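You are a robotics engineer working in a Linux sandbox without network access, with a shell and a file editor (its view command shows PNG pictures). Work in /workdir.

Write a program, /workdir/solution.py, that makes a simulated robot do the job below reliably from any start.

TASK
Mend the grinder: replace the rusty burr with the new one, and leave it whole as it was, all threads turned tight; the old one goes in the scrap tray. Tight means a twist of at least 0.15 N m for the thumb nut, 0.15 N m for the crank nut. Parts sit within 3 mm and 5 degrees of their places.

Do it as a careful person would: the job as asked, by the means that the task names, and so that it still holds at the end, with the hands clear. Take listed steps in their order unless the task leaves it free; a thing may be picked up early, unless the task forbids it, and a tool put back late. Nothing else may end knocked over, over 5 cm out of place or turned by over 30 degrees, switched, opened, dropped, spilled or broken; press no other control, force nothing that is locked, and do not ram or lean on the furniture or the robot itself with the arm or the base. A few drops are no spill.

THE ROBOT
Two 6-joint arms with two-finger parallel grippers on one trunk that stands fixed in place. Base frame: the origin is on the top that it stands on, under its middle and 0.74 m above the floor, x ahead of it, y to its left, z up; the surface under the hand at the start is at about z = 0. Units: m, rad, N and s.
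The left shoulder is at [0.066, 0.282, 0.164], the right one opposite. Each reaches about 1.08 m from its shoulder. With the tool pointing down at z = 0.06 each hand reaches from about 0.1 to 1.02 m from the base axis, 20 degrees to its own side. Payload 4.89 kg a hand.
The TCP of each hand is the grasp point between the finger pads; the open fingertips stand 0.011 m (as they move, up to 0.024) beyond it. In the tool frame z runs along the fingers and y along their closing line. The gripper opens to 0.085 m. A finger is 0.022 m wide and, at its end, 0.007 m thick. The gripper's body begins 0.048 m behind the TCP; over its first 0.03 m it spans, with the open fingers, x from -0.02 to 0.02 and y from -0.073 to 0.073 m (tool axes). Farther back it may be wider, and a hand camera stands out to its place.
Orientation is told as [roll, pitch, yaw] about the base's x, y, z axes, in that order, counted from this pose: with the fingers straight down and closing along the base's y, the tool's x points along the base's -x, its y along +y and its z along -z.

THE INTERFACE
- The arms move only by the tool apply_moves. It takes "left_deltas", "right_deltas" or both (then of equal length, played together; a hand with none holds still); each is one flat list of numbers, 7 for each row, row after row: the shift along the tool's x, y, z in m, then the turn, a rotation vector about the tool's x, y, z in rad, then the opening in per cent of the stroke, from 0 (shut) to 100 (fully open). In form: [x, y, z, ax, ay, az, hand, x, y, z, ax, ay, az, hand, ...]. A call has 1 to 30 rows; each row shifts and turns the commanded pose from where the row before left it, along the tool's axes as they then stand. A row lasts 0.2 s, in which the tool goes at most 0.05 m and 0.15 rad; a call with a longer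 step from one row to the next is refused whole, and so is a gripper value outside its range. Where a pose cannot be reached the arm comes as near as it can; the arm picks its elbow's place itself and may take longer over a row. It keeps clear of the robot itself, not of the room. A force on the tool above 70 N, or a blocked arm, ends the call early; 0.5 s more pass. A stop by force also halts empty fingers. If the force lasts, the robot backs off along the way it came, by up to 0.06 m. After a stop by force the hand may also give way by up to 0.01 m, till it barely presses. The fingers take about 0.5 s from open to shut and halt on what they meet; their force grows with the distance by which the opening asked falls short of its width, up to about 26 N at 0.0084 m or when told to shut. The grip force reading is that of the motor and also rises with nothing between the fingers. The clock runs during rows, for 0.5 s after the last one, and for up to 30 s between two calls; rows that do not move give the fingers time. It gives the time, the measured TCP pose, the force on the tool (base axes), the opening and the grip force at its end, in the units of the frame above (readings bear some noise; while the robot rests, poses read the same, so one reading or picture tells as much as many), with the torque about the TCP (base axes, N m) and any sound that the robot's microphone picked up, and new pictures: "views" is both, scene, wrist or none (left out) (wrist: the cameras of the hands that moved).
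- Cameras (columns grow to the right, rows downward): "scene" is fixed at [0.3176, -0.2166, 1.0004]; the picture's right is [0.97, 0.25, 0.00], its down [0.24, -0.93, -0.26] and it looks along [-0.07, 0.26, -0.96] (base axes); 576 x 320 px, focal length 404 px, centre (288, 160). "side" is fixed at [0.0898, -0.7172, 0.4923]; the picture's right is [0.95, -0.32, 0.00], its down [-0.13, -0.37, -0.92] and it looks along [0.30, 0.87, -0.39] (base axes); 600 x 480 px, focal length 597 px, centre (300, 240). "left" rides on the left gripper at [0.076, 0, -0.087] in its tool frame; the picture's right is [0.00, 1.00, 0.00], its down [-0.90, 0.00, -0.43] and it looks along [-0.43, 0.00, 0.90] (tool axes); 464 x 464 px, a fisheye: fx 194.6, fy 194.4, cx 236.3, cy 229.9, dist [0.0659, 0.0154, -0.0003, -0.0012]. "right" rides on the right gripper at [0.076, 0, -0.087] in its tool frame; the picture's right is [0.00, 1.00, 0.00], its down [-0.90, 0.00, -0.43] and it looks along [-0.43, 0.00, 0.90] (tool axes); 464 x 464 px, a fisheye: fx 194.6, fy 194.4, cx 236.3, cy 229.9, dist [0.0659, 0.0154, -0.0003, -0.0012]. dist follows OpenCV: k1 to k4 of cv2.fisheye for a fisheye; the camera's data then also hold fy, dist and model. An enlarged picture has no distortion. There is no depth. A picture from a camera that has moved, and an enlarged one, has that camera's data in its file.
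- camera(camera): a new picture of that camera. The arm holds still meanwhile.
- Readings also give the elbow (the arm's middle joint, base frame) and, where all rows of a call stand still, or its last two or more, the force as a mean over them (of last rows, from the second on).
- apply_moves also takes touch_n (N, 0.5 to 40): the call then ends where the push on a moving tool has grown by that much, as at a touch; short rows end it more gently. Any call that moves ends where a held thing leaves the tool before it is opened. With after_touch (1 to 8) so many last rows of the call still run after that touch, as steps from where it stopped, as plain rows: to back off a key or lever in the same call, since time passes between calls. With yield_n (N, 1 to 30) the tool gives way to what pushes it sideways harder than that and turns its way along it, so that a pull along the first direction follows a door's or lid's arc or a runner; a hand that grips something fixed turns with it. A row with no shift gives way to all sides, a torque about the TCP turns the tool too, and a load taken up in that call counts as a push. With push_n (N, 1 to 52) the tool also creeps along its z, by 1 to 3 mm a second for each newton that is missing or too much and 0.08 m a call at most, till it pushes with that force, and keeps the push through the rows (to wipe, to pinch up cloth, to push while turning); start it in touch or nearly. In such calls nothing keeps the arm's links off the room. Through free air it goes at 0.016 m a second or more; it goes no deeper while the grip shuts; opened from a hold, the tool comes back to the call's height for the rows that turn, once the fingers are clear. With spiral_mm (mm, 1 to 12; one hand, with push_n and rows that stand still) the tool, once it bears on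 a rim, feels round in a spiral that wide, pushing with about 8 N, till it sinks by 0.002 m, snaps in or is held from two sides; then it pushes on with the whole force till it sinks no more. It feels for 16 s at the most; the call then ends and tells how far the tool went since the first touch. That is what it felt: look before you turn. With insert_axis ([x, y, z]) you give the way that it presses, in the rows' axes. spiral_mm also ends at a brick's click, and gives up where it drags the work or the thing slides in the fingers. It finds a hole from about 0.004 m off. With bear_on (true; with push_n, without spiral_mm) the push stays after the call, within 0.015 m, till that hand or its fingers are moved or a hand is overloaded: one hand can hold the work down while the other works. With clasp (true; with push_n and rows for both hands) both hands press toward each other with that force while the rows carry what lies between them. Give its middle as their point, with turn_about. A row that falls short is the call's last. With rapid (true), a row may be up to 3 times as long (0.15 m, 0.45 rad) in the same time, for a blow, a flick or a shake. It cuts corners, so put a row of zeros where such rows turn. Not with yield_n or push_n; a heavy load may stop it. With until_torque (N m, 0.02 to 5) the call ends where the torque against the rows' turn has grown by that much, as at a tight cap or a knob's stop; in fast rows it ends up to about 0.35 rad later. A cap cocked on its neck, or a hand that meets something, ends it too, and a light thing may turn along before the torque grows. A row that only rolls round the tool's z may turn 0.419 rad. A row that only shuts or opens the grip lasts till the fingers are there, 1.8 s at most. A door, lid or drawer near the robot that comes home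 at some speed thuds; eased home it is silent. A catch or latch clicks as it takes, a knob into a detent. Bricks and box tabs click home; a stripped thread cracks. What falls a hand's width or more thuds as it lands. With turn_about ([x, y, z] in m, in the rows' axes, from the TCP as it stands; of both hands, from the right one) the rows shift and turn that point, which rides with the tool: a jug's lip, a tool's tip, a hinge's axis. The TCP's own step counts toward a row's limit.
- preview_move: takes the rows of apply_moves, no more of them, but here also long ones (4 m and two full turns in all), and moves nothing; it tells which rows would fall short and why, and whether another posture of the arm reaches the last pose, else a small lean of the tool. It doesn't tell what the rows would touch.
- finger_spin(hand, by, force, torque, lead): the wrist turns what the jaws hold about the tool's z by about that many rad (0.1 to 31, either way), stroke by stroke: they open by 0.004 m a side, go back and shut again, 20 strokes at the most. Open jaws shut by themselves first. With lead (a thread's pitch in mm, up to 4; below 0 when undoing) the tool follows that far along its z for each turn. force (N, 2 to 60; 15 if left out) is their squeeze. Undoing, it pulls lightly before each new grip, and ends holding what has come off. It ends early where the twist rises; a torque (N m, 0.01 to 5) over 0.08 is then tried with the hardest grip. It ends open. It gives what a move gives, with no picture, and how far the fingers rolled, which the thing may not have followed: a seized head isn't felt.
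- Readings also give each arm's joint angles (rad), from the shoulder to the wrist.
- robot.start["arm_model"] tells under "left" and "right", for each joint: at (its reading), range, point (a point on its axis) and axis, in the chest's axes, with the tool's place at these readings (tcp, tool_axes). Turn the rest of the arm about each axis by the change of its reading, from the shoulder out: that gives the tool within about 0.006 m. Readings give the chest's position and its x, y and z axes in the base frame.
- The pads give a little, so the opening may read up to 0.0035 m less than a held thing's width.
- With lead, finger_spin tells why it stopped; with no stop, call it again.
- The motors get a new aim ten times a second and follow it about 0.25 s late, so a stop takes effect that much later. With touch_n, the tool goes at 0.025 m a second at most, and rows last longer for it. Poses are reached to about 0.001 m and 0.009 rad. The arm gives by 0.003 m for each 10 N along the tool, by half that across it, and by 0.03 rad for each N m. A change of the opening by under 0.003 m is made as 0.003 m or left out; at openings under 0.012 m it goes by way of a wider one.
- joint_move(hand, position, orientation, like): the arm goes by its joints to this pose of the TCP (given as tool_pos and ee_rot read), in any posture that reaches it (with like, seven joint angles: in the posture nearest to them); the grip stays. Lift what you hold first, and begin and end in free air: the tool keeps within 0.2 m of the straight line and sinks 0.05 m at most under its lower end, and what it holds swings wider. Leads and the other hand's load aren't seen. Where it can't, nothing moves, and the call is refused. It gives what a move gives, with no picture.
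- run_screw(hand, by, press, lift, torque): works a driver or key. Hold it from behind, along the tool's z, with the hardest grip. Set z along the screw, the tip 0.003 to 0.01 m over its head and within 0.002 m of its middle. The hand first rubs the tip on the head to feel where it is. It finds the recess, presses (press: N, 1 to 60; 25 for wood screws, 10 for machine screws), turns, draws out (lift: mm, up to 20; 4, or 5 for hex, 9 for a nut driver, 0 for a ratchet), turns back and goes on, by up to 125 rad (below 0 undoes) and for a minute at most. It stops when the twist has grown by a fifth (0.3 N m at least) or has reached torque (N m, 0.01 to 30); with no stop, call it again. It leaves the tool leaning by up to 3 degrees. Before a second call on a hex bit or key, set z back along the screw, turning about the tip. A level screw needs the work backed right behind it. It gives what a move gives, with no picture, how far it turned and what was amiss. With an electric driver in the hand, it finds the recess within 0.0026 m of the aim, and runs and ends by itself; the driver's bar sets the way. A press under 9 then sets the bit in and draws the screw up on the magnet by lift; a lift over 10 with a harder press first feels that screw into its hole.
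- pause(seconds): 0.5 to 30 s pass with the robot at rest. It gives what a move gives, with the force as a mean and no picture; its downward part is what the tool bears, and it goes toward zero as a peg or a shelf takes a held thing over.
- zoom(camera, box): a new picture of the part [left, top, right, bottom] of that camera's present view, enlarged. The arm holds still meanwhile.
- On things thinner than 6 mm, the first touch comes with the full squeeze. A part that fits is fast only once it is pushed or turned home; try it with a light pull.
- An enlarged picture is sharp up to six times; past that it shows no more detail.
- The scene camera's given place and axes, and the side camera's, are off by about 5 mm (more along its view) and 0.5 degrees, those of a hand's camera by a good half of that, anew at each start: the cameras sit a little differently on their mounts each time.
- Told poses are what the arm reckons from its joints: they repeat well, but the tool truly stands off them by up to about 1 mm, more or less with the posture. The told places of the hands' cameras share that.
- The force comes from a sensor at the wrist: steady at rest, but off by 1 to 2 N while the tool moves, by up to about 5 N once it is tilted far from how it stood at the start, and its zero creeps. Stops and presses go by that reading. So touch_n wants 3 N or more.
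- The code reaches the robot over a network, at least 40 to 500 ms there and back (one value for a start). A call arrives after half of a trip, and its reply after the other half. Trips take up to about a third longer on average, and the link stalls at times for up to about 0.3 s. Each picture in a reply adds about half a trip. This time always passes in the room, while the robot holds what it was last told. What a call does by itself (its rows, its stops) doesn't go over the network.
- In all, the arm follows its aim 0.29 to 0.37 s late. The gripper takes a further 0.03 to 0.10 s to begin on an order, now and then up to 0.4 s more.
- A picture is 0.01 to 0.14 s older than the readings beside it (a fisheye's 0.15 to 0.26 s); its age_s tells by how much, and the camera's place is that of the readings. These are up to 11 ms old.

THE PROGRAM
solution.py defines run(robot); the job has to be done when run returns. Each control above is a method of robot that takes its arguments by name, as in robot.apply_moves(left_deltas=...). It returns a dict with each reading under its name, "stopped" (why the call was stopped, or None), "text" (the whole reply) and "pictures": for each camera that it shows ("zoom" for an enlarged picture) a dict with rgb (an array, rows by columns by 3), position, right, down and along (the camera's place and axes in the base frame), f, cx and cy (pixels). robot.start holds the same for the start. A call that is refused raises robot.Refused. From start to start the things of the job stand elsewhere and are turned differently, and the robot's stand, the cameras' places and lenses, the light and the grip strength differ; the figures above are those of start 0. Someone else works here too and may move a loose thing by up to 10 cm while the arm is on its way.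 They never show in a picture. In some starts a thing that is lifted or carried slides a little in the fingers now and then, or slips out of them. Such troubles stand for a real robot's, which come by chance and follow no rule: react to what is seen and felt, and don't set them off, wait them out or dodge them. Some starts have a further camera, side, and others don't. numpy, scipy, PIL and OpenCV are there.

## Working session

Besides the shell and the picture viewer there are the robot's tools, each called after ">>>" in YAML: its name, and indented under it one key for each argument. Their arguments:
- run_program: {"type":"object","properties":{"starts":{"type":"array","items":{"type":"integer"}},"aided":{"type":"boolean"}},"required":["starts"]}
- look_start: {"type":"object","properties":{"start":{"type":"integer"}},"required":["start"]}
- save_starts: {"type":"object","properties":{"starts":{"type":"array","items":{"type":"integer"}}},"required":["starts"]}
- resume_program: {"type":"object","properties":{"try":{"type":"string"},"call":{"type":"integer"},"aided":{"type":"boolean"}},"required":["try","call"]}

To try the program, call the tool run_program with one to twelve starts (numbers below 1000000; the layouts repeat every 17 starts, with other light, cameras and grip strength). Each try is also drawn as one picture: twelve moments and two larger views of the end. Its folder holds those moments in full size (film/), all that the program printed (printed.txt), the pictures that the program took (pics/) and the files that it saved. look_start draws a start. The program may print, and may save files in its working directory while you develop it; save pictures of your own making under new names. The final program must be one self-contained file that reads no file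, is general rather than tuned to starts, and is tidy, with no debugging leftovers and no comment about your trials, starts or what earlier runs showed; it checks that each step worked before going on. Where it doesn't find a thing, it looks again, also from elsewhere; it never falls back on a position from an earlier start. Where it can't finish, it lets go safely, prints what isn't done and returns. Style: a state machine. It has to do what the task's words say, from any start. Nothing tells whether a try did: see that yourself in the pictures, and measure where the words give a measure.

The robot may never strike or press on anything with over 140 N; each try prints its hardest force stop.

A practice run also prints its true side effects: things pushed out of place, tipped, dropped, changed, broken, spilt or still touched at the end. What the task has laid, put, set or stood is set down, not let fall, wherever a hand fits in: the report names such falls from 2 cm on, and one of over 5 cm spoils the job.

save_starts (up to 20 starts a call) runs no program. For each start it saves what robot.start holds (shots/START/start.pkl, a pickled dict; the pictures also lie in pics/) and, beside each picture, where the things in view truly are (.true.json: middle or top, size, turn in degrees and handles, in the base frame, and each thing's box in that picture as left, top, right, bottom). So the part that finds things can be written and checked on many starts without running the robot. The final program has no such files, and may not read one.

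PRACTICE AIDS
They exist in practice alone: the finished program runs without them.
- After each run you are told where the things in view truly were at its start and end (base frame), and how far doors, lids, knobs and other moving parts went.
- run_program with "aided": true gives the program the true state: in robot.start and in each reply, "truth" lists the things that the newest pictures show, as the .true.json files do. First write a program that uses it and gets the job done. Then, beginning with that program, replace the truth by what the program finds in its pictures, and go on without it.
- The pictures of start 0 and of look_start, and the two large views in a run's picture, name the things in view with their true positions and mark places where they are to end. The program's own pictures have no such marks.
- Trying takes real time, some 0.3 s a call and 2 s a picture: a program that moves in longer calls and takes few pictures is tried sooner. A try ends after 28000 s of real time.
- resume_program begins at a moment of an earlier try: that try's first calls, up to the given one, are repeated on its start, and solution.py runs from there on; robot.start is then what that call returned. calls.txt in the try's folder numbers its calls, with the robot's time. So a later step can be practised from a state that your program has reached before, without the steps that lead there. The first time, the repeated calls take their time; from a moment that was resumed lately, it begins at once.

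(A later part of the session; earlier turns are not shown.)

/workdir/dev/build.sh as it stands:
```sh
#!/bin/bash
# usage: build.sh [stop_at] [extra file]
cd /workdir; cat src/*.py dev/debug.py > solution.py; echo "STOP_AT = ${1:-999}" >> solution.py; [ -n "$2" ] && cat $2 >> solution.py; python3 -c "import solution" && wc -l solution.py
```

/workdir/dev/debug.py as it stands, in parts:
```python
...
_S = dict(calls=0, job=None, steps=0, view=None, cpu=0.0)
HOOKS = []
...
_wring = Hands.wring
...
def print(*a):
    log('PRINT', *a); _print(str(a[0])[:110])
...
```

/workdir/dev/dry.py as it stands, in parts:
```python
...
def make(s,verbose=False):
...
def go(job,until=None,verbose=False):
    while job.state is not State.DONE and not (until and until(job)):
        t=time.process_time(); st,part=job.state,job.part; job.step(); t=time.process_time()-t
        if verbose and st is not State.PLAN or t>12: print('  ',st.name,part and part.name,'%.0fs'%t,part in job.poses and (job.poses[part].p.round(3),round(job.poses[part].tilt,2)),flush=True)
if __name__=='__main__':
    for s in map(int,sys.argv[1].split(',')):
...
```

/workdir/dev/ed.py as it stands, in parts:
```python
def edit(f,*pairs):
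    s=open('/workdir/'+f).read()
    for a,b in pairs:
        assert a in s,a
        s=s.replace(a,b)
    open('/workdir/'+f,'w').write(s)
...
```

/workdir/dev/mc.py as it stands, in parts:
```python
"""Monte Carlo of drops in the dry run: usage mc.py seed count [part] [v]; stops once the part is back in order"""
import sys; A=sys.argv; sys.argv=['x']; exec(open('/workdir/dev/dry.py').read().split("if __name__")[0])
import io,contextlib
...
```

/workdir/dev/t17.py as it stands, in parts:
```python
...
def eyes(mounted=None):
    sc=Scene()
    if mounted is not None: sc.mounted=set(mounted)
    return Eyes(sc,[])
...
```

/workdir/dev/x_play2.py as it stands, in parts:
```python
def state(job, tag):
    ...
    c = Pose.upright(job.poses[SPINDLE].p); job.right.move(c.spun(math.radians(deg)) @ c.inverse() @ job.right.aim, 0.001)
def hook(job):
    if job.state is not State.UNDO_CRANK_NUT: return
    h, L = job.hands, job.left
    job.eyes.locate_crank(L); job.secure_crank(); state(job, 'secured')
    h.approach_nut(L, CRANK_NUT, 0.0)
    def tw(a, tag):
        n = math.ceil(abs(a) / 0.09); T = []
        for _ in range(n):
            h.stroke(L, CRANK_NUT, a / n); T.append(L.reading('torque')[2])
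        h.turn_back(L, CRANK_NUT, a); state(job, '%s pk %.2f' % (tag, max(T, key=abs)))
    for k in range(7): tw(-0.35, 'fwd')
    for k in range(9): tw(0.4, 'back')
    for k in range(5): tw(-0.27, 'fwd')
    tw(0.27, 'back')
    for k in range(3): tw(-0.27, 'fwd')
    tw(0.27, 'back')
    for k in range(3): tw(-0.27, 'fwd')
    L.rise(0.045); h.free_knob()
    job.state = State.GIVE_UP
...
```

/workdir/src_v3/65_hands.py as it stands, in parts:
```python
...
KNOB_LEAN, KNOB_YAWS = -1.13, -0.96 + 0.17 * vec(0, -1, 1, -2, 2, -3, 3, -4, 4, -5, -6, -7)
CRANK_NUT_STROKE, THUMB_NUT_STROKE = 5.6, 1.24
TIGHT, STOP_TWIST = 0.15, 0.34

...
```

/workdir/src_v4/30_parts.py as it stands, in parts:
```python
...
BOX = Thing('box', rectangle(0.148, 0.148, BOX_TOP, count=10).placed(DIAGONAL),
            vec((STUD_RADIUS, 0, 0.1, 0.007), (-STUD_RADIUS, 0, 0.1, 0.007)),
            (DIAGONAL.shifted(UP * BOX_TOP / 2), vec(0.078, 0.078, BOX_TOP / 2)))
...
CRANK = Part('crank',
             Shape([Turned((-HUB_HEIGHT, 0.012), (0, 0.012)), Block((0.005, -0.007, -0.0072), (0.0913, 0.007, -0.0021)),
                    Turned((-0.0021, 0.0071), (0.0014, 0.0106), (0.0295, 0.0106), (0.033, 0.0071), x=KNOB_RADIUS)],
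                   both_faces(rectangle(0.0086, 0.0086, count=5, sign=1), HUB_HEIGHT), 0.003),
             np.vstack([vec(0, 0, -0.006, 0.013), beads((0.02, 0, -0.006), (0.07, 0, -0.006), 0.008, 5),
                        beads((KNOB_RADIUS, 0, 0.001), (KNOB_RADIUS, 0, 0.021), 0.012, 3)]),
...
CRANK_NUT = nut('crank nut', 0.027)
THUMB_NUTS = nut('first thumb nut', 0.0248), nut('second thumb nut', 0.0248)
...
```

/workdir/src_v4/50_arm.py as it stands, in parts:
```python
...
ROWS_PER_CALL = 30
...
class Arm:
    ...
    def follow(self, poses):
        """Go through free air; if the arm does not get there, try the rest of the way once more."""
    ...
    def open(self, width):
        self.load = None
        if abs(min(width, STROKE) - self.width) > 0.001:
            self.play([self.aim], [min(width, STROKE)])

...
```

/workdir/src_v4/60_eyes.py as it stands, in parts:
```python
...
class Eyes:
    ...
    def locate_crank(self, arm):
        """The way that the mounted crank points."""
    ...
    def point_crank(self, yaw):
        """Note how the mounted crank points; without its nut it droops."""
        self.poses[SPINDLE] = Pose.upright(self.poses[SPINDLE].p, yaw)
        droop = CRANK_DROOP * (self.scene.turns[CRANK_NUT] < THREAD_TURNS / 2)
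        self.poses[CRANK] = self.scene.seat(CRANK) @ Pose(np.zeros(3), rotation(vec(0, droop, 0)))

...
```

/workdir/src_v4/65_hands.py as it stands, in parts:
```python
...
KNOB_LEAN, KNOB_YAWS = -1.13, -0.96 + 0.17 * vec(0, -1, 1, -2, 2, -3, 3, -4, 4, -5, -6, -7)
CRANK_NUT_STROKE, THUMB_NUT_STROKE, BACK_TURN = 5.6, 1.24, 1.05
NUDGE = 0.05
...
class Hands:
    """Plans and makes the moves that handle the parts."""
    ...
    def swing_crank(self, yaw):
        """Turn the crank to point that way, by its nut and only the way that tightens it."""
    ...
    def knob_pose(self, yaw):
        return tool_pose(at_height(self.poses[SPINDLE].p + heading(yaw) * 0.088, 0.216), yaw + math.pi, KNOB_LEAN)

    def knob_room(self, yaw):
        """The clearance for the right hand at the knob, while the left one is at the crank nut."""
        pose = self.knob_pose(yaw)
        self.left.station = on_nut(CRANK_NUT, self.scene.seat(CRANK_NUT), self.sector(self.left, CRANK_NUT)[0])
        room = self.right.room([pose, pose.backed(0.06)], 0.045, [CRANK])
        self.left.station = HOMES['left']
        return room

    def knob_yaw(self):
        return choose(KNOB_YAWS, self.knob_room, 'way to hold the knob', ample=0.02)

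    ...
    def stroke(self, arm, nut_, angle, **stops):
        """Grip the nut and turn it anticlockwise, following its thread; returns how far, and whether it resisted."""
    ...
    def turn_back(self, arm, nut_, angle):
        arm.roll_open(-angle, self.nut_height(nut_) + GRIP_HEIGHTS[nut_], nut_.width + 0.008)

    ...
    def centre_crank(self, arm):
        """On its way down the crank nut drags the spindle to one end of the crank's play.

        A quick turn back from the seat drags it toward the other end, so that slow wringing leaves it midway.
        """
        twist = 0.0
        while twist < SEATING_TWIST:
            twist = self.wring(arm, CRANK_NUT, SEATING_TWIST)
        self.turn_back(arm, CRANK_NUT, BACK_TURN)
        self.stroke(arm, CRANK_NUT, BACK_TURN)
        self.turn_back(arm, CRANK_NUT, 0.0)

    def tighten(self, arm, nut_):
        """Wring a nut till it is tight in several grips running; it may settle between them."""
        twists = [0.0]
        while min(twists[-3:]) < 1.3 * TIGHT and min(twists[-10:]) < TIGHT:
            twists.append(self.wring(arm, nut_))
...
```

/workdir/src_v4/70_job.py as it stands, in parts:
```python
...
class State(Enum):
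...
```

```bash
cd /workdir && python3 - <<'E'
s=open('dev/x_play2.py').read()
i=s.index('def hook')
s=s[:i]+'''_w2, _s2 = Hands.wring, Hands.stroke
def _wr(self, arm, nut_, *a):
    r = _wring(self, arm, nut_, *a); state(_S['job'], 'wrung %.2f' % r); return r
def _st(self, arm, nut_, angle, **k):
    r = _s2(self, arm, nut_, angle, **k)
    if angle == BACK_TURN: state(_S['job'], 'backed')
    return r
Hands.wring, Hands.stroke = _wr, _st
def hook(job):
    if job.state is State.UNDO_THUMB_NUT:
        job.mounted.discard(OLD_BURR); job.mounted.add(NEW_BURR); job.poses[NEW_BURR] = job.poses.pop(OLD_BURR); job.tight |= set(THUMB_NUTS)
        job.scrapped = lambda: True; job.state = State.PLAN
    if job.state is State.FINAL_CHECK:
        state(job, 'freed'); job.eyes.locate_crank(job.left); job.hands.swing_crank(job.poses[BOX].yaw + job.crank_turn); state(job, 'swung')
        job.state = State.GIVE_UP
HOOKS.append(hook)
'''
open('dev/x_play4.py','w').write(s)
E
dev/build.sh 999 dev/x_play4.py
```

```text
2540 solution.py
```

>>> run_program:
  starts: [13,10]
  aided: true

```text
start 13: the program ran to its end; ended at 851 s after 492 calls; force stops 0; side effects: none; picture: runs/035_start13/film.png
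truly, at the start (base frame, m): grinder box middle [0.373, 0.021, 0.053], turned -150.0 degrees; grounds box middle [0.361, 0.042, 0.035], turned -150.0 degrees; grinder spindle middle [0.373, 0.021, 0.137], turned 165.0 degrees; burr middle [0.406, 0.187, 0.025], turned 60.0 degrees; grinder hopper middle [0.373, 0.021, 0.133], turned -105.0 degrees; grinder crank middle [0.332, 0.032, 0.207], turned 165.0 degrees; thumb nut middle [0.395, 0.1, 0.101], turned -150.0 degrees; thumb nut middle [0.352, -0.058, 0.101], turned -150.0 degrees; crank nut middle [0.373, 0.021, 0.205], turned 165.0 degrees; rusty burr middle [0.373, 0.021, 0.107], turned 165.0 degrees; grinder scrap top [0.337, -0.209, 0.004], turned -108.0 degrees; scrap tray middle [0.337, -0.209, 0.013], turned -108.0 degrees; grinder leaflet middle [0.689, -0.016, 0.133], turned -100.0 degrees
truly, at the end (base frame, m): grinder box middle [0.373, 0.021, 0.053], turned -150.0 degrees; grounds box middle [0.361, 0.042, 0.035], turned -150.0 degrees; grinder spindle middle [0.374, 0.021, 0.137], turned 159.0 degrees; burr middle [0.406, 0.187, 0.025], turned 60.0 degrees; grinder hopper middle [0.373, 0.021, 0.133], turned -105.0 degrees; grinder crank middle [0.333, 0.032, 0.207], turned 165.0 degrees; thumb nut middle [0.395, 0.1, 0.101], turned -150.0 degrees; thumb nut middle [0.352, -0.058, 0.101], turned -150.0 degrees; crank nut middle [0.373, 0.021, 0.204], turned 54.0 degrees; rusty burr middle [0.374, 0.021, 0.107], turned 159.0 degrees; grinder scrap top [0.337, -0.209, 0.004], turned -108.0 degrees; scrap tray middle [0.337, -0.209, 0.013], turned -108.0 degrees; spares board middle [0.36, 0.239, 0.013], turned -98.0 degrees
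wrung 0.03 crank -58 c-s 4 n-s 56 tilt 1 
wrung 0.11 crank -58 c-s 4 n-s 26 tilt 1 
backed crank -54 c-s 3 n-s 81 tilt 1 
wrung 0.03 crank -57 c-s 4 n-s 45 tilt 1 
wrung 0.30 crank -58 c-s 4 n-s 12 tilt 1 
wrung 0.13 crank -57 c-s 5 n-s -22 tilt 1 
wrung 0.20 crank -58 c-s 4 n-s -54 tilt 1 
wrung 0.30 crank -58 c-s 5 n-s -77 tilt 0 
wrung 0.37 crank -58 c-s 5 n-s -105 tilt 0 
freed crank -58 c-s 5 n-s -105 tilt 0 
swung crank 165 c-s 6 n-s -105 tilt 0 
Not done: the final check
END calls 492 troubles 0

start 10: the program ran to its end; ended at 826 s after 525 calls; force stops 0; side effects: none; picture: runs/035_start10/film.png
truly, at the start (base frame, m): grinder box middle [0.329, 0.037, 0.053], turned -91.0 degrees; grounds box middle [0.304, 0.038, 0.035], turned -91.0 degrees; grinder spindle middle [0.329, 0.037, 0.137], turned -136.0 degrees; burr middle [0.368, 0.309, 0.025], turned -80.0 degrees; grinder hopper middle [0.329, 0.037, 0.133], turned -46.0 degrees; grinder crank middle [0.298, 0.008, 0.207], turned -136.0 degrees; thumb nut middle [0.273, 0.097, 0.101], turned -91.0 degrees; thumb nut middle [0.386, -0.022, 0.101], turned -91.0 degrees; crank nut middle [0.329, 0.037, 0.205], turned -136.0 degrees; rusty burr middle [0.329, 0.037, 0.107], turned -136.0 degrees; grinder scrap top [0.392, -0.194, 0.004], turned -92.0 degrees; grinder leaflet middle [0.621, 0.107, 0.133], turned -95.0 degrees
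truly, at the end (base frame, m): grinder box middle [0.329, 0.037, 0.053], turned -91.0 degrees; grounds box middle [0.304, 0.038, 0.035], turned -91.0 degrees; grinder spindle middle [0.329, 0.038, 0.137], turned -141.0 degrees; burr middle [0.368, 0.309, 0.025], turned -80.0 degrees; grinder hopper middle [0.329, 0.037, 0.133], turned -46.0 degrees; grinder crank middle [0.299, 0.008, 0.207], turned -135.0 degrees; thumb nut middle [0.273, 0.097, 0.101], turned -91.0 degrees; thumb nut middle [0.386, -0.022, 0.101], turned -91.0 degrees; crank nut middle [0.329, 0.037, 0.204], turned 49.0 degrees; rusty burr middle [0.33, 0.037, 0.107], turned -141.0 degrees; grinder scrap top [0.392, -0.194, 0.004], turned -92.0 degrees; spares board middle [0.399, 0.324, 0.013], turned -115.0 degrees; scrap tray middle [0.392, -0.194, 0.013], turned -92.0 degrees
truly, parts that move: brown mailer left inner wall turns from 90 (shut) to 0 (open) degrees: 0 at the start, 0 to 0 on the way, 0 at the end; brown mailer right inner wall turns from 90 (shut) to 0 (open) degrees: 0 at the start, 0 to 0 on the way, 0 at the end
wrung 0.06 crank -53 c-s 4 n-s -11 tilt 1 
wrung 0.13 crank -53 c-s 5 n-s -40 tilt 0 
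backed crank -50 c-s 2 n-s 14 tilt 1 
wrung 0.02 crank -53 c-s 4 n-s -22 tilt 1 
wrung 0.29 crank -53 c-s 5 n-s -53 tilt 1 
wrung 0.12 crank -53 c-s 5 n-s -86 tilt 1 
wrung 0.22 crank -53 c-s 5 n-s -114 tilt 1 
wrung 0.28 crank -53 c-s 5 n-s -143 tilt 1 
wrung 0.40 crank -53 c-s 5 n-s -170 tilt 1 
freed crank -53 c-s 5 n-s -170 tilt 1 
swung crank -135 c-s 6 n-s -170 tilt 0 
Not done: the final check
END calls 525 troubles 0
```

```bash
cd /workdir
python3 - <<'E'
import re
for d in ('033_start13','033_start10','035_start13'):
    L=open(f'runs/{d}/trace.txt').read().split('\n')
    P=[l for l in open(f'runs/{d}/printed.txt').read().split('\n') if ' c-s ' in l]
    idx=[i for i,l in enumerate(L) if " camera {'camera': 'left'}" in l]
    idx=idx[-len(P):] if d.startswith('033') else idx[-len(P):]
    print(d)
    for i,p in zip(idx,P):
        m=re.findall(r'F(\[[^\]]*\]) T(\[[^\]]*\])',L[i])
        if any(k in p for k in ('onset','backed','pushed')) or d.startswith('035'): print('  ',p[:44].ljust(44),m[0][0],m[0][1],'R',m[1][0])
E
```

```text
033_start13Traceback (most recent call last):
  File "<stdin>", line 10, in <module>
IndexError: list index out of range
```

```bash
cd /workdir && python3 - <<'E'
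import re
for d in ('033_start13','033_start10','035_start13','035_start10'):
    L=open(f'runs/{d}/trace.txt').read().split('\n')
    P=[l for l in open(f'runs/{d}/printed.txt').read().split('\n') if ' c-s ' in l]
    idx=[i for i,l in enumerate(L) if " camera {'camera': 'left'}" in l][-len(P):]
    print(d)
    for i,p in zip(idx,P):
        j=i-1
        m=re.findall(r'F(\[[^\]]*\]) T(\[[^\]]*\])',L[j])
        if m and any(k in p for k in ('onset','backed','pushed','loose')): print('  ',p[:44].ljust(44),m[0][0],m[0][1],'R',m[-1][0])
E
```

```text
033_start13
   onset crank -59 c-s 4 n-s 12 tilt 0          [0.5, 0.9, -0.1] [-0.13, 0.08, 0.01] R [-1.9, -0.3, -2.8]
   backed crank -56 c-s 3 n-s 36 tilt 1         [1.4, 0.5, -1.0] [0.04, 0.09, 0.1] R [-3.0, -1.0, -2.9]
   pushed crank -63 c-s 1 n-s 41 tilt 1         [0.2, 0.8, -0.1] [-0.12, 0.01, 0.01] R [-1.9, 0.2, -2.8]
   V1 loose crank -55 c-s -1 n-s -61 tilt 3     [-0.9, 0.0, 0.1] [0.0, -0.12, 0.0] R [-1.8, 0.2, -2.6]
   onset crank -59 c-s 5 n-s 11 tilt 0          [-0.6, 0.1, 0.1] [0.07, 0.09, -0.02] R [-1.6, 0.4, -2.5]
   backed crank -55 c-s -4 n-s 44 tilt 1        [-0.3, 0.8, 0.4] [-0.11, -0.05, 0.01] R [-1.7, 0.4, -2.8]
   V3 loose crank -55 c-s -3 n-s -35 tilt 2     [0.2, 3.4, 0.5] [-0.01, 0.01, 0.14] R [-2.9, -0.8, -3.5]
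   onset crank -59 c-s 4 n-s 10 tilt 0          [0.0, -0.4, -0.6] [0.08, 0.02, 0.01] R [-1.2, 0.5, -2.9]
   backed crank -55 c-s -2 n-s 28 tilt 0        [-0.4, 0.1, -0.1] [-0.03, -0.05, 0.01] R [-0.8, 0.5, -3.0]
   pushed crank -63 c-s -4 n-s 34 tilt 1        [0.4, 0.0, 0.3] [-0.02, 0.08, 0.02] R [-1.0, 0.4, -3.4]
033_start10
   onset crank -56 c-s 4 n-s 10 tilt 0          [0.7, -0.2, -0.5] [0.02, 0.11, 0.0] R [-5.9, 1.3, 1.4]
   backed crank -52 c-s 4 n-s 35 tilt 1         [1.2, 0.3, -0.1] [0.02, 0.09, 0.14] R [-7.2, 1.1, 1.0]
   pushed crank -60 c-s 2 n-s 40 tilt 1         [0.6, -0.3, 0.3] [0.05, 0.07, -0.01] R [-5.4, 1.5, 1.5]
   V1 loose crank -52 c-s -2 n-s -61 tilt 2     [0.4, 0.1, -0.2] [-0.01, 0.05, -0.01] R [-5.1, 2.2, 0.9]
   onset crank -56 c-s 5 n-s 11 tilt 0          [0.3, -0.4, -1.8] [0.01, 0.05, -0.04] R [-4.8, 2.1, 0.8]
   backed crank -53 c-s 0 n-s 49 tilt 1         [0.3, 0.4, 0.2] [-0.05, 0.05, 0.0] R [-4.7, 2.0, 1.1]
   V3 loose crank -52 c-s -3 n-s -31 tilt 4     [1.8, 1.1, 0.0] [0.11, 0.08, 0.14] R [-6.3, 0.1, 1.6]
   onset crank -56 c-s 4 n-s 10 tilt 0          [0.8, -0.3, 0.0] [0.04, 0.06, -0.01] R [-5.1, 1.8, 1.6]
   backed crank -52 c-s 0 n-s 30 tilt 1         [0.5, -0.1, -0.2] [0.02, 0.06, -0.01] R [-4.5, 2.2, 1.5]
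   pushed crank -60 c-s -2 n-s 36 tilt 1        [0.6, 0.1, -0.3] [0.0, 0.09, 0.0] R [-4.4, 1.7, 1.1]
035_start13
   backed crank -54 c-s 3 n-s 81 tilt 1         [0.8, -0.8, 0.5] [0.09, 0.11, -0.03] R [-1.8, 0.4, -2.7]
035_start10
   backed crank -50 c-s 2 n-s 14 tilt 1         [0.5, -0.2, 0.2] [0.02, 0.04, -0.03] R [-4.8, 2.0, 1.4]
```

```bash
cd /workdir && python3 - <<'E'
exec(open('dev/ed.py').read())
edit('src/65_hands.py',('''        A quick turn back from the seat drags it toward the other end, so that slow wringing leaves it midway.
''','''        So ease the nut off its seat, hold it, and push the knob to the other end; slow wringing then leaves it midway.
'''),('''        self.stroke(arm, CRANK_NUT, BACK_TURN)
''','''        self.stroke(arm, CRANK_NUT, BACK_TURN)
        arc = self.poses[CRANK].yaw - np.linspace(0, KNOB_PUSH, ROWS_PER_CALL)
        if yaws := list(itertools.takewhile(lambda yaw: self.knob_room(yaw) > 0.006, arc)):
            self.right.follow([self.knob_pose(yaw) for yaw in yaws])
            self.right.station = self.right.aim
            self.eyes.point_crank(yaws[-1])
'''),("CRANK_NUT_STROKE, THUMB_NUT_STROKE, BACK_TURN = 5.6, 1.24, 1.05","CRANK_NUT_STROKE, THUMB_NUT_STROKE = 5.6, 1.24\nBACK_TURN, KNOB_PUSH = 1.05, 0.34"))
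E
sed -n 80,110p dev/dry.py; grep -n "def point_crank" -A8 src/60_eyes.py
cat > tmp/kr.py <<'E'
import sys; sys.argv=['x','']
src=open('/workdir/dev/dry.py').read()
exec(src[:src.index("if __name__")] if "if __name__" in src else src)
for s in range(17):
    job=make(s); go(job,until=lambda j:j.state is State.UNDO_CRANK_NUT)
    y=job.hands.knob_yaw()
    print(s,round(y,2),' '.join('%3.0f'%(max(-9,1000*job.hands.knob_room(y+d))) for d in np.arange(0.51,-0.52,-0.085)))
E
OMP_NUM_THREADS=1 timeout 500 python3 tmp/kr.py
```

```text
    while job.state is not State.DONE and not (until and until(job)):
        t=time.process_time(); st,part=job.state,job.part; job.step(); t=time.process_time()-t
        if verbose and st is not State.PLAN or t>12: print('  ',st.name,part and part.name,'%.0fs'%t,part in job.poses and (job.poses[part].p.round(3),round(job.poses[part].tilt,2)),flush=True)
if __name__=='__main__':
    for s in map(int,sys.argv[1].split(',')):
        t=time.time(); print('start',s,flush=True); job=make(s)
        try: go(job,verbose=len(sys.argv)>2)
        except Exception: traceback.print_exc()
        print('  calls',job.link.robot.calls,'rows',job.link.robot.rows,'troubles',len(job.troubles),'%.0fs'%(time.time()-t),[(k[0].side[0],k[1].name[0],round(v[1],2)) for k,v in job.hands.sectors.items()],flush=True)
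117:    def point_crank(self, yaw):
118-        """Note how the mounted crank points; without its nut it droops."""
119-        self.poses[SPINDLE] = Pose.upright(self.poses[SPINDLE].p, yaw)
120-        droop = CRANK_DROOP * (self.scene.turns[CRANK_NUT] < THREAD_TURNS / 2)
121-        self.poses[CRANK] = self.scene.seat(CRANK) @ Pose(np.zeros(3), rotation(vec(0, droop, 0)))
122-
123-    def locate_spindle(self, arm):
124-        """The place of the bare spindle, and the turn of its square."""
125-        self.locate(BOX, arm)
0 -0.96  54  53  53  52  53  53  54  55  -9  -9  -9  -9  -9
1 -0.96   2   8  25  46  52  53  53  54  55  57  59  -9  -9
2 -0.96   2  12  24  37  52  55  57  59  57  53  48  -9  -9
3 -0.96  57  56  54  53  53  52  53  53  54  56  57  59  52
4 -0.96  54  56  55  53  53  52  52  53  54  -9  -9  -9  -9
5 -0.96  38  50  54  55  57  59  57  52  -9  -9  -9  -9  -9
6 -0.96  13  22  31  48  53  55  56  58  59  54  -9  -9  -9
7 -0.96  54  53  52  52  53  54  55  56  58  58  -9  -9  -9
8 -0.96  44  47  53  53  52  52  53  54  55  -9  -9  -9  -9
9 -0.79  60  58  56  54  53  53  52  53  -9  -9  -9  -9  -9
10 -0.96  21  29  45  52  53  54  55  56  58  59  54  -9  -9
11 -0.96  57  55  54  53  53  52  53  53  54  -9  -9  -9  -9
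12 -0.96  54  53  52  52  53  54  55  -9  -9  -9  -9  -9  40
13 -0.96  28  32  37  45  53  54  55  57  59  57  52  48  -9
14 -0.96  59  57  55  54  53  52  52  53  53  54  56  34   2
15 -0.96  50  52  53  54  55  56  58  59  54  -9  -9  -9  -9
16 -0.96  48  53  53  54  56  58  60  56  -9  -9  -9  -9  -9
```

```bash
cd /workdir && python3 - <<'E'
s=open('src/65_hands.py').read()
i=s.index("        self.turn_back(arm, CRANK_NUT, BACK_TURN)"); j=s.index("        self.turn_back(arm, CRANK_NUT, 0.0)")
s=s[:i]+'''        yaws = self.poses[CRANK].yaw + np.linspace(0, KNOB_PUSH, 28)
        arc = [self.right.aim, *map(self.knob_pose, itertools.takewhile(lambda yaw: self.knob_room(yaw) > 0.015, yaws))]
        self.right.follow(arc)
        self.turn_back(arm, CRANK_NUT, BACK_TURN)
        self.stroke(arm, CRANK_NUT, BACK_TURN)
        self.right.follow(arc[::-1])
'''+s[j:]
s=s.replace("1.05, 0.34","1.05, 0.42")
open('src/65_hands.py','w').write(s)
s=open('dev/x_play4.py').read()
s=s.replace("Hands.wring, Hands.stroke = _wr, _st","""_cc = Hands.centre_crank
def _c2(self, arm): _cc(self, arm); state(_S['job'], 'pushed')
Hands.wring, Hands.stroke, Hands.centre_crank = _wr, _st, _c2""")
open('dev/x_play4.py','w').write(s)
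E
dev/build.sh 999 dev/x_play4.py; awk 'length>120' src/*.py
```

```text
2547 solution.py
```

>>> run_program:
  starts: [13,1,12]
  aided: true

```text
start 13: the program ran to its end; ended at 885 s after 513 calls; force stops 0; side effects: none; picture: runs/036_start13/film.png
truly, at the start (base frame, m): grinder box middle [0.373, 0.021, 0.053], turned -150.0 degrees; grounds box middle [0.361, 0.042, 0.035], turned -150.0 degrees; grinder spindle middle [0.373, 0.021, 0.137], turned 165.0 degrees; burr middle [0.406, 0.187, 0.025], turned 60.0 degrees; grinder hopper middle [0.373, 0.021, 0.133], turned -105.0 degrees; grinder crank middle [0.332, 0.032, 0.207], turned 165.0 degrees; thumb nut middle [0.395, 0.1, 0.101], turned -150.0 degrees; thumb nut middle [0.352, -0.058, 0.101], turned -150.0 degrees; crank nut middle [0.373, 0.021, 0.205], turned 165.0 degrees; rusty burr middle [0.373, 0.021, 0.107], turned 165.0 degrees; grinder scrap top [0.337, -0.209, 0.004], turned -108.0 degrees; scrap tray middle [0.337, -0.209, 0.013], turned -108.0 degrees; grinder leaflet middle [0.689, -0.016, 0.133], turned -100.0 degrees
truly, at the end (base frame, m): grinder box middle [0.373, 0.021, 0.053], turned -150.0 degrees; grounds box middle [0.361, 0.042, 0.035], turned -150.0 degrees; grinder spindle middle [0.374, 0.021, 0.137], turned 163.0 degrees; burr middle [0.406, 0.187, 0.025], turned 60.0 degrees; grinder hopper middle [0.373, 0.021, 0.133], turned -105.0 degrees; grinder crank middle [0.332, 0.031, 0.207], turned 166.0 degrees; thumb nut middle [0.395, 0.1, 0.101], turned -150.0 degrees; thumb nut middle [0.352, -0.058, 0.101], turned -150.0 degrees; crank nut middle [0.373, 0.021, 0.204], turned 29.0 degrees; rusty burr middle [0.374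, 0.02, 0.107], turned 162.0 degrees; grinder scrap top [0.337, -0.209, 0.004], turned -108.0 degrees; scrap tray middle [0.337, -0.209, 0.013], turned -108.0 degrees; spares board middle [0.36, 0.239, 0.013], turned -98.0 degrees
wrung 0.04 crank -59 c-s 4 n-s 54 tilt 1 
wrung 0.10 crank -59 c-s 5 n-s 25 tilt 1 
backed crank -31 c-s 3 n-s 80 tilt 1 
pushed crank -56 c-s -4 n-s 97 tilt 1 
wrung 0.05 crank -59 c-s -2 n-s 62 tilt 1 
wrung 0.09 crank -59 c-s 2 n-s 26 tilt 1 
wrung 0.38 crank -59 c-s 2 n-s 1 tilt 0 
wrung 0.17 crank -59 c-s 2 n-s -38 tilt 1 
wrung 0.30 crank -59 c-s 3 n-s -75 tilt 0 
wrung 0.36 crank -59 c-s 3 n-s -106 tilt 0 
wrung 0.45 crank -59 c-s 3 n-s -134 tilt 0 
freed crank -59 c-s 3 n-s -134 tilt 0 
swung crank 166 c-s 3 n-s -134 tilt 0 
Not done: the final check
END calls 513 troubles 0

start 1: the program ran to its end; ended at 931 s after 524 calls; force stops 0; side effects: none; picture: runs/036_start1/film.png
truly, at the start (base frame, m): grinder box middle [0.257, 0.024, 0.053], turned -132.0 degrees; grounds box middle [0.238, 0.041, 0.035], turned -132.0 degrees; grinder spindle middle [0.256, 0.024, 0.137], turned -177.0 degrees; burr middle [0.283, 0.326, 0.025], turned 9.0 degrees; grinder hopper middle [0.257, 0.024, 0.133], turned -87.0 degrees; grinder crank middle [0.214, 0.022, 0.207], turned -177.0 degrees; thumb nut middle [0.253, 0.106, 0.101], turned -132.0 degrees; thumb nut middle [0.261, -0.058, 0.101], turned -132.0 degrees; crank nut middle [0.256, 0.024, 0.205], turned -177.0 degrees; rusty burr middle [0.256, 0.024, 0.107], turned -177.0 degrees; grinder scrap top [0.268, -0.205, 0.004], turned -122.0 degrees; grinder leaflet middle [0.563, 0.094, 0.133], turned -103.0 degrees
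truly, at the end (base frame, m): grinder box middle [0.257, 0.024, 0.053], turned -132.0 degrees; grounds box middle [0.238, 0.041, 0.035], turned -132.0 degrees; grinder spindle middle [0.256, 0.024, 0.137], turned -180.0 degrees; burr middle [0.283, 0.326, 0.025], turned 9.0 degrees; grinder hopper middle [0.257, 0.024, 0.133], turned -87.0 degrees; grinder crank middle [0.214, 0.023, 0.207], turned -178.0 degrees; thumb nut middle [0.253, 0.106, 0.101], turned -132.0 degrees; thumb nut middle [0.261, -0.058, 0.101], turned -132.0 degrees; crank nut middle [0.256, 0.024, 0.205], turned -86.0 degrees; rusty burr middle [0.257, 0.024, 0.107], turned -179.0 degrees; grinder scrap top [0.268, -0.205, 0.004], turned -122.0 degrees; spares board middle [0.225, 0.321, 0.013], turned -105.0 degrees
wrung 0.05 crank -58 c-s 4 n-s -78 tilt 1 
wrung 0.08 crank -58 c-s 4 n-s -103 tilt 1 
backed crank -32 c-s -3 n-s -52 tilt 1 
pushed crank -54 c-s -3 n-s -30 tilt 1 
wrung 0.03 crank -57 c-s -2 n-s -66 tilt 1 
wrung 0.07 crank -57 c-s 1 n-s -102 tilt 1 
wrung 0.36 crank -58 c-s 0 n-s -125 tilt 1 
wrung 0.15 crank -58 c-s 0 n-s -164 tilt 0 
wrung 0.24 crank -58 c-s 0 n-s 157 tilt 0 
wrung 0.35 crank -58 c-s 1 n-s 121 tilt 0 
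wrung 0.41 crank -58 c-s 2 n-s 95 tilt 0 
freed crank -58 c-s 2 n-s 95 tilt 0 
swung crank -178 c-s 2 n-s 94 tilt 0 
Not done: the final check
END calls 524 troubles 0

start 12: the program ran to its end; ended at 2760 s after 1040 calls; force stops 1, the hardest at 70 N; side effects: none; picture: runs/036_start12/film.png
truly, at the start (base frame, m): grinder box middle [0.211, 0.129, 0.053], turned -73.0 degrees; grounds box middle [0.187, 0.122, 0.035], turned -73.0 degrees; grinder spindle middle [0.21, 0.129, 0.137], turned -118.0 degrees; burr middle [0.381, 0.359, 0.025], turned -91.0 degrees; grinder hopper middle [0.211, 0.129, 0.133], turned -28.0 degrees; grinder crank middle [0.19, 0.091, 0.207], turned -118.0 degrees; thumb nut middle [0.138, 0.168, 0.101], turned -73.0 degrees; thumb nut middle [0.283, 0.091, 0.101], turned -73.0 degrees; crank nut middle [0.21, 0.129, 0.205], turned -118.0 degrees; rusty burr middle [0.211, 0.129, 0.107], turned -118.0 degrees; grinder scrap top [0.333, -0.091, 0.004], turned -104.0 degrees; grinder leaflet middle [0.624, 0.127, 0.133], turned -96.0 degrees; spares board middle [0.351, 0.359, 0.013], turned -80.0 degrees
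truly, at the end (base frame, m): grinder box middle [0.211, 0.129, 0.053], turned -73.0 degrees; grounds box middle [0.187, 0.122, 0.035], turned -73.0 degrees; grinder spindle middle [0.211, 0.129, 0.137], turned -121.0 degrees; burr middle [0.381, 0.359, 0.025], turned -91.0 degrees; grinder hopper middle [0.211, 0.129, 0.133], turned -28.0 degrees; grinder crank middle [0.191, 0.092, 0.207], turned -119.0 degrees; thumb nut middle [0.138, 0.168, 0.101], turned -73.0 degrees; thumb nut middle [0.283, 0.091, 0.101], turned -73.0 degrees; crank nut middle [0.211, 0.129, 0.205], turned 127.0 degrees; rusty burr middle [0.211, 0.129, 0.107], turned -122.0 degrees; grinder scrap top [0.333, -0.091, 0.004], turned -104.0 degrees; spares board middle [0.351, 0.359, 0.013], turned -80.0 degrees
truly, parts that move: brown mailer right outer wall turns from 90 (shut) to 0 (open) degrees: 0 at the start, 0 to 0 on the way, 0 at the end
PUT_ON: the crank is not in the left fingers
STAND_UP: the crank is not in the left fingers
wrung 0.04 crank -54 c-s 4 n-s 81 tilt 1 
wrung 0.08 crank -54 c-s 4 n-s 51 tilt 0 
backed crank -25 c-s 3 n-s 107 tilt 1 
pushed crank -50 c-s -4 n-s 125 tilt 1 
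wrung 0.04 crank -53 c-s -2 n-s 90 tilt 1 
wrung 0.04 crank -53 c-s 1 n-s 53 tilt 1 
wrung 0.29 crank -54 c-s 0 n-s 33 tilt 1 
wrung 0.15 crank -54 c-s 0 n-s -1 tilt 1 
wrung 0.19 crank -54 c-s 1 n-s -29 tilt 1 
wrung 0.29 crank -53 c-s 2 n-s -56 tilt 1 
wrung 0.33 crank -53 c-s 2 n-s -84 tilt 1 
wrung 0.40 crank -53 c-s 2 n-s -112 tilt 0 
freed crank -53 c-s 2 n-s -112 tilt 0 
swung crank -119 c-s 2 n-s -112 tilt 0 
Not done: the final check
END calls 1040 troubles 2
```

```bash
cd /workdir; sed -i 's/BACK_TURN, KNOB_PUSH = 1.05, 0.42/BACK_TURN, KNOB_PUSH = 0.6, 0.42/' src/65_hands.py; grep -v "stroke\|comes_free\|wring" runs/036_start12/log.txt | awk '/PUT_ON/{f=1} f' | cut -c1-210 | head -120
```

```text
[215 392s] ===== 6 PUT_ON crank
[218 398s] box m=0.78 [211.  129.    0.2] yaw 152.0 tilt 0.0 d=[-0.  -0.   0.2] | T [0.211, 0.129, 0.053] -73.0 0
[221 402s] spindle m=0.71 [210.9 129.6 209. ] yaw -53.4 tilt 0.0 d=[-0.1  0.6  0. ] | T [0.21, 0.13, 0.137] -52.0 0
[224 407s] crank m=0.77 [370.8  77.4  19.2] yaw -116.3 tilt 3.1 d=[-0.3 -0.6 -1.3] | T [0.37, 0.078, 0.02] -116.0 3
[242 428s]    STOP/SOUND stopped in row 4 (left hand): the held thing left the tool; the comman []
[242 428s] PRINT PUT_ON: the crank is not in the left fingers
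[242 428s] ===== 7 RECOVER crank
[248 437s] box m=0.79 [211.  128.9   0.2] yaw 152.1 tilt 0.0 d=[-0.  -0.1  0.2] | T [0.211, 0.129, 0.053] -73.0 0
[248 437s] ===== 8 SEARCH crank
[251 441s] suspects [0.3707 0.0788] ['[0.352 0.111 0.013] 0.54', '[0.341 0.093 0.015] 0.50', '[0.292 0.085 0.1  ] 0.48']
[251 441s]    cpu 12
[257 460s] resolve crank m=0.62 [350.3 111.4  19.8] yaw -116.1 tilt 94.7  | T [0.351, 0.111, 0.012] -117.0 91
[257 460s]    cpu 22
[263 488s] resolve crank m=0.48 [342.   96.3  22.2] yaw -116.5 tilt 92.3  | T [0.351, 0.111, 0.012] -117.0 91
[263 488s]    cpu 18
[266 510s] suspects [0.4  0.12] ['[0.351 0.111 0.012] 0.55', '[0.303 0.091 0.015] 0.53', '[0.342 0.092 0.013] 0.51']
[269 518s] suspects [ 0.4  -0.04] ['[ 0.351 -0.049  0.012] 0.53', '[ 0.304 -0.058  0.011] 0.48', '[ 0.338 -0.046  0.013] 0.48']
[272 526s] suspects [0.24 0.12] ['[0.295 0.126 0.01 ] 0.45']
[272 526s]    cpu 13
[275 542s] suspects [ 0.24 -0.04] ['[ 0.297 -0.079  0.01 ] 0.47', '[ 0.293 -0.095  0.011] 0.44', '[ 0.302 -0.058  0.014] 0.42']
[275 542s]    cpu 11
[281 560s] resolve crank m=0.31 [299.2  91.1  27.5] yaw -166.8 tilt 93.4  | T [0.351, 0.111, 0.012] -117.0 91
[281 560s]    cpu 25
[287 592s] resolve crank m=0.42 [350.2 -48.4  24.1] yaw 167.5 tilt 91.7  | T [0.351, 0.111, 0.012] -117.0 91
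[287 592s]    cpu 21
[293 620s] resolve crank m=0.37 [313.1 106.3  11.9] yaw -70.9 tilt 92.9  | T [0.351, 0.111, 0.012] -117.0 91
[293 620s]    cpu 20
[300 654s] resolve crank m=0.35 [303.6 -59.3  19.9] yaw 77.5 tilt 94.3  | T [0.351, 0.111, 0.012] -117.0 91
[300 654s]    cpu 21
[307 688s] resolve crank m=0.28 [347.7 119.4  19.9] yaw -120.1 tilt 103.5  | T [0.351, 0.111, 0.012] -117.0 91
[307 688s]    cpu 20
[310 712s] suspects [0.56 0.12] []
[313 720s] suspects [0.4  0.28] ['[0.309 0.344 0.02 ] 0.43', '[0.365 0.305 0.04 ] 0.43']
[313 720s]    cpu 8
[316 732s] suspects [ 0.56 -0.04] ['[ 0.587 -0.074  0.011] 0.46']
[319 742s] suspects [0.24 0.28] ['[0.291 0.341 0.038] 0.47']
[319 742s]    cpu 14
[322 760s] suspects [0.56 0.28] []
[326 774s] suspects [ 0.4 -0.2] ['[ 0.319 -0.138  0.015] 0.45', '[ 0.325 -0.208  0.009] 0.44']
[330 787s] suspects [0.08 0.12] ['[0.166 0.192 0.009] 0.47']
[330 787s]    cpu 15
[334 810s] suspects [ 0.24 -0.2 ] ['[ 0.313 -0.136  0.012] 0.52', '[ 0.322 -0.139  0.013] 0.43', '[ 0.278 -0.117  0.038] 0.42']
[340 821s] resolve crank m=0.51 [ 320.8 -139.7    6.3] yaw 165.7 tilt 93.6  | T [0.351, 0.111, 0.012] -117.0 91
[340 821s]    cpu 21
[347 855s] resolve crank m=0.43 [167.9 203.6   6.1] yaw -163.0 tilt 4.8  | T [0.351, 0.111, 0.012] -117.0 91
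[347 855s]    cpu 19
[353 881s] resolve crank m=0.47 [305.9 344.   -1.6] yaw -79.9 tilt 89.3  | T [0.351, 0.111, 0.012] -117.0 91
[353 881s]    cpu 20
[360 914s] resolve crank m=0.29 [574.4 -71.6  32.6] yaw -11.1 tilt 93.2  | T [0.351, 0.111, 0.012] -117.0 91
[360 914s]    cpu 18
[366 939s] resolve crank m=0.37 [ 324.5 -204.1   22.1] yaw 89.2 tilt 93.1  | T [0.351, 0.111, 0.012] -117.0 91
[366 939s]    cpu 19
[370 970s] suspects [ 0.08 -0.04] []
[374 984s] suspects [ 0.56 -0.2 ] []
[378 996s] suspects [0.08 0.28] []
[381 1005s] suspects [0.4  0.44] ['[0.403 0.378 0.046] 0.45', '[0.403 0.377 0.036] 0.45']
[384 1017s] suspects [0.24 0.44] []
[384 1017s]    cpu 9
[388 1034s] suspects [ 0.08 -0.2 ] ['[ 0.115 -0.297  0.014] 0.43']
[392 1046s] suspects [0.56 0.44] []
[396 1058s] suspects [ 0.4  -0.36] ['[ 0.474 -0.413  0.01 ] 0.43']
[399 1066s] suspects [ 0.24 -0.36] []
[403 1077s] suspects [0.08 0.44] []
[407 1089s] suspects [ 0.56 -0.36] []
[411 1101s] suspects [0.4 0.6] []
[415 1113s] suspects [ 0.08 -0.36] []
[419 1125s] suspects [0.24 0.6 ] []
[422 1135s] suspects [0.56 0.6 ] []
[425 1144s] suspects [0.08 0.6 ] []
[431 1158s] resolve crank m=0.38 [396.6 373.6  19.5] yaw 100.3 tilt 91.5  | T [0.351, 0.111, 0.012] -117.0 91
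[431 1158s]    cpu 19
[438 1192s] resolve crank m=0.37 [ 477.7 -416.7   -2.5] yaw -89.9 tilt 98.0  | T [0.351, 0.111, 0.012] -117.0 91
[438 1192s]    cpu 21
[444 1221s] resolve crank m=0.40 [ 119.  -301.9   67.8] yaw -89.7 tilt 5.2  | T [0.351, 0.111, 0.012] -117.0 91
[444 1221s] ===== 9 STAND_UP crank
[444 1221s]    cpu 20
[449 1253s] crank m=0.55 [348.8 110.5  24.5] yaw -115.9 tilt 90.9 d=[-1.2 -0.1 -1.7] | T [0.351, 0.111, 0.012] -117.0 91
[465 1272s]    STOP/SOUND stopped in row 1 (left hand): the force on the tool passed its limit a ['stops so far: 1, the hardest at 70 N']
[465 1272s] PRINT STAND_UP: the crank is not in the left fingers
[465 1272s] ===== 10 RECOVER crank
[471 1282s] box m=0.71 [211.1 129.5   0.2] yaw 152.1 tilt 0.0 d=[0.1 0.6 0.2] | T [0.211, 0.129, 0.053] -73.0 0
[471 1282s] ===== 11 SEARCH crank
[477 1289s] resolve crank m=0.68 [344.6 116.4  10.8] yaw -111.1 tilt 91.8  | T [0.345, 0.115, 0.012] -111.0 90
[477 1289s] ===== 12 STAND_UP crank
[477 1289s]    cpu 22
[481 1317s] crank m=0.59 [344.4 116.3  12.9] yaw -112.3 tilt 93.1 d=[ 0.5 -0.7 -0.9] | T [0.345, 0.115, 0.012] -111.0 90
[501 1343s] held crank m=0.63 [400.4 101.   29.2] yaw 7.2 tilt 89.6 d=[0.4 1.3 1. ] | T [0.4, 0.103, 0.027] 8.0 89
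[506 1349s]    STOP/SOUND stopped in row 7 (left hand): the force on the tool changed by as much ['stops so far: 1, the hardest at 70 N']
[506 1349s]   lower -> 3.9 mm
[508 1352s] ===== 13 SEARCH crank
[514 1358s] resolve crank m=0.54 [394.1  98.6  25. ] yaw 10.2 tilt 95.5  | T [0.399, 0.102, 0.012] 9.0 91
[514 1358s]    cpu 18
[517 1379s] suspects [0.4 0.1] ['[0.399 0.102 0.01 ] 0.59', '[0.303 0.095 0.013] 0.46', '[0.4   0.133 0.013] 0.45']
[517 1379s]    cpu 11
[523 1396s] resolve crank m=0.54 [395.9 100.6  20.4] yaw 6.7 tilt 97.3  | T [0.399, 0.102, 0.012] 9.0 91
[523 1396s]    cpu 18
[529 1421s] resolve crank m=0.38 [297.5 101.1  24.3] yaw -90.4 tilt 92.8  | T [0.399, 0.102, 0.012] 9.0 91
[529 1421s]    cpu 18
[532 1443s] suspects [0.4  0.12] ['[0.395 0.1   0.008] 0.49', '[0.433 0.132 0.013] 0.42']
[535 1450s] suspects [ 0.4  -0.04] ['[ 0.35  -0.048  0.01 ] 0.54', '[ 0.358 -0.043  0.039] 0.50', '[ 0.304 -0.057  0.011] 0.48']
[538 1457s] suspects [0.24 0.12] []
[538 1457s]    cpu 10
[541 1472s] suspects [0.56 0.12] []
[547 1483s] resolve crank m=0.53 [350.9 -48.5  14. ] yaw 165.8 tilt 92.8  | T [0.399, 0.102, 0.012] 9.0 91
[547 1483s]    cpu 19
[553 1508s] resolve crank m=0.57 [351.8 -48.5  13.6] yaw 166.0 tilt 91.5  | T [0.399, 0.102, 0.012] 9.0 91
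[553 1508s]    cpu 19
[560 1541s] resolve crank m=0.50 [303.5 -55.1  10.8] yaw 76.1 tilt 99.6  | T [0.399, 0.102, 0.012] 9.0 91
[560 1541s]    cpu 20
[567 1575s] resolve crank m=0.58 [350.  -47.8  10.2] yaw 165.9 tilt 92.8  | T [0.399, 0.102, 0.012] 9.0 91
[567 1575s]    cpu 20
[573 1601s] resolve crank m=0.37 [323.2 -41.8  21.2] yaw 168.3 tilt 92.4  | T [0.399, 0.102, 0.012] 9.0 91
[573 1601s] ===== 14 STAND_UP crank
[573 1601s] ===== 15 MAKE_ROOM crank
[573 1601s]    cpu 25
[579 1641s] ===== 16 SEARCH crank
[586 1655s] resolve crank m=0.43 [304.1 -55.5  13.1] yaw 76.3 tilt 101.5  | T [0.399, 0.102, 0.012] 9.0 91
[586 1655s] ===== 17 STAND_UP crank
[586 1655s] ===== 18 MAKE_ROOM crank
[586 1655s]    cpu 22
```

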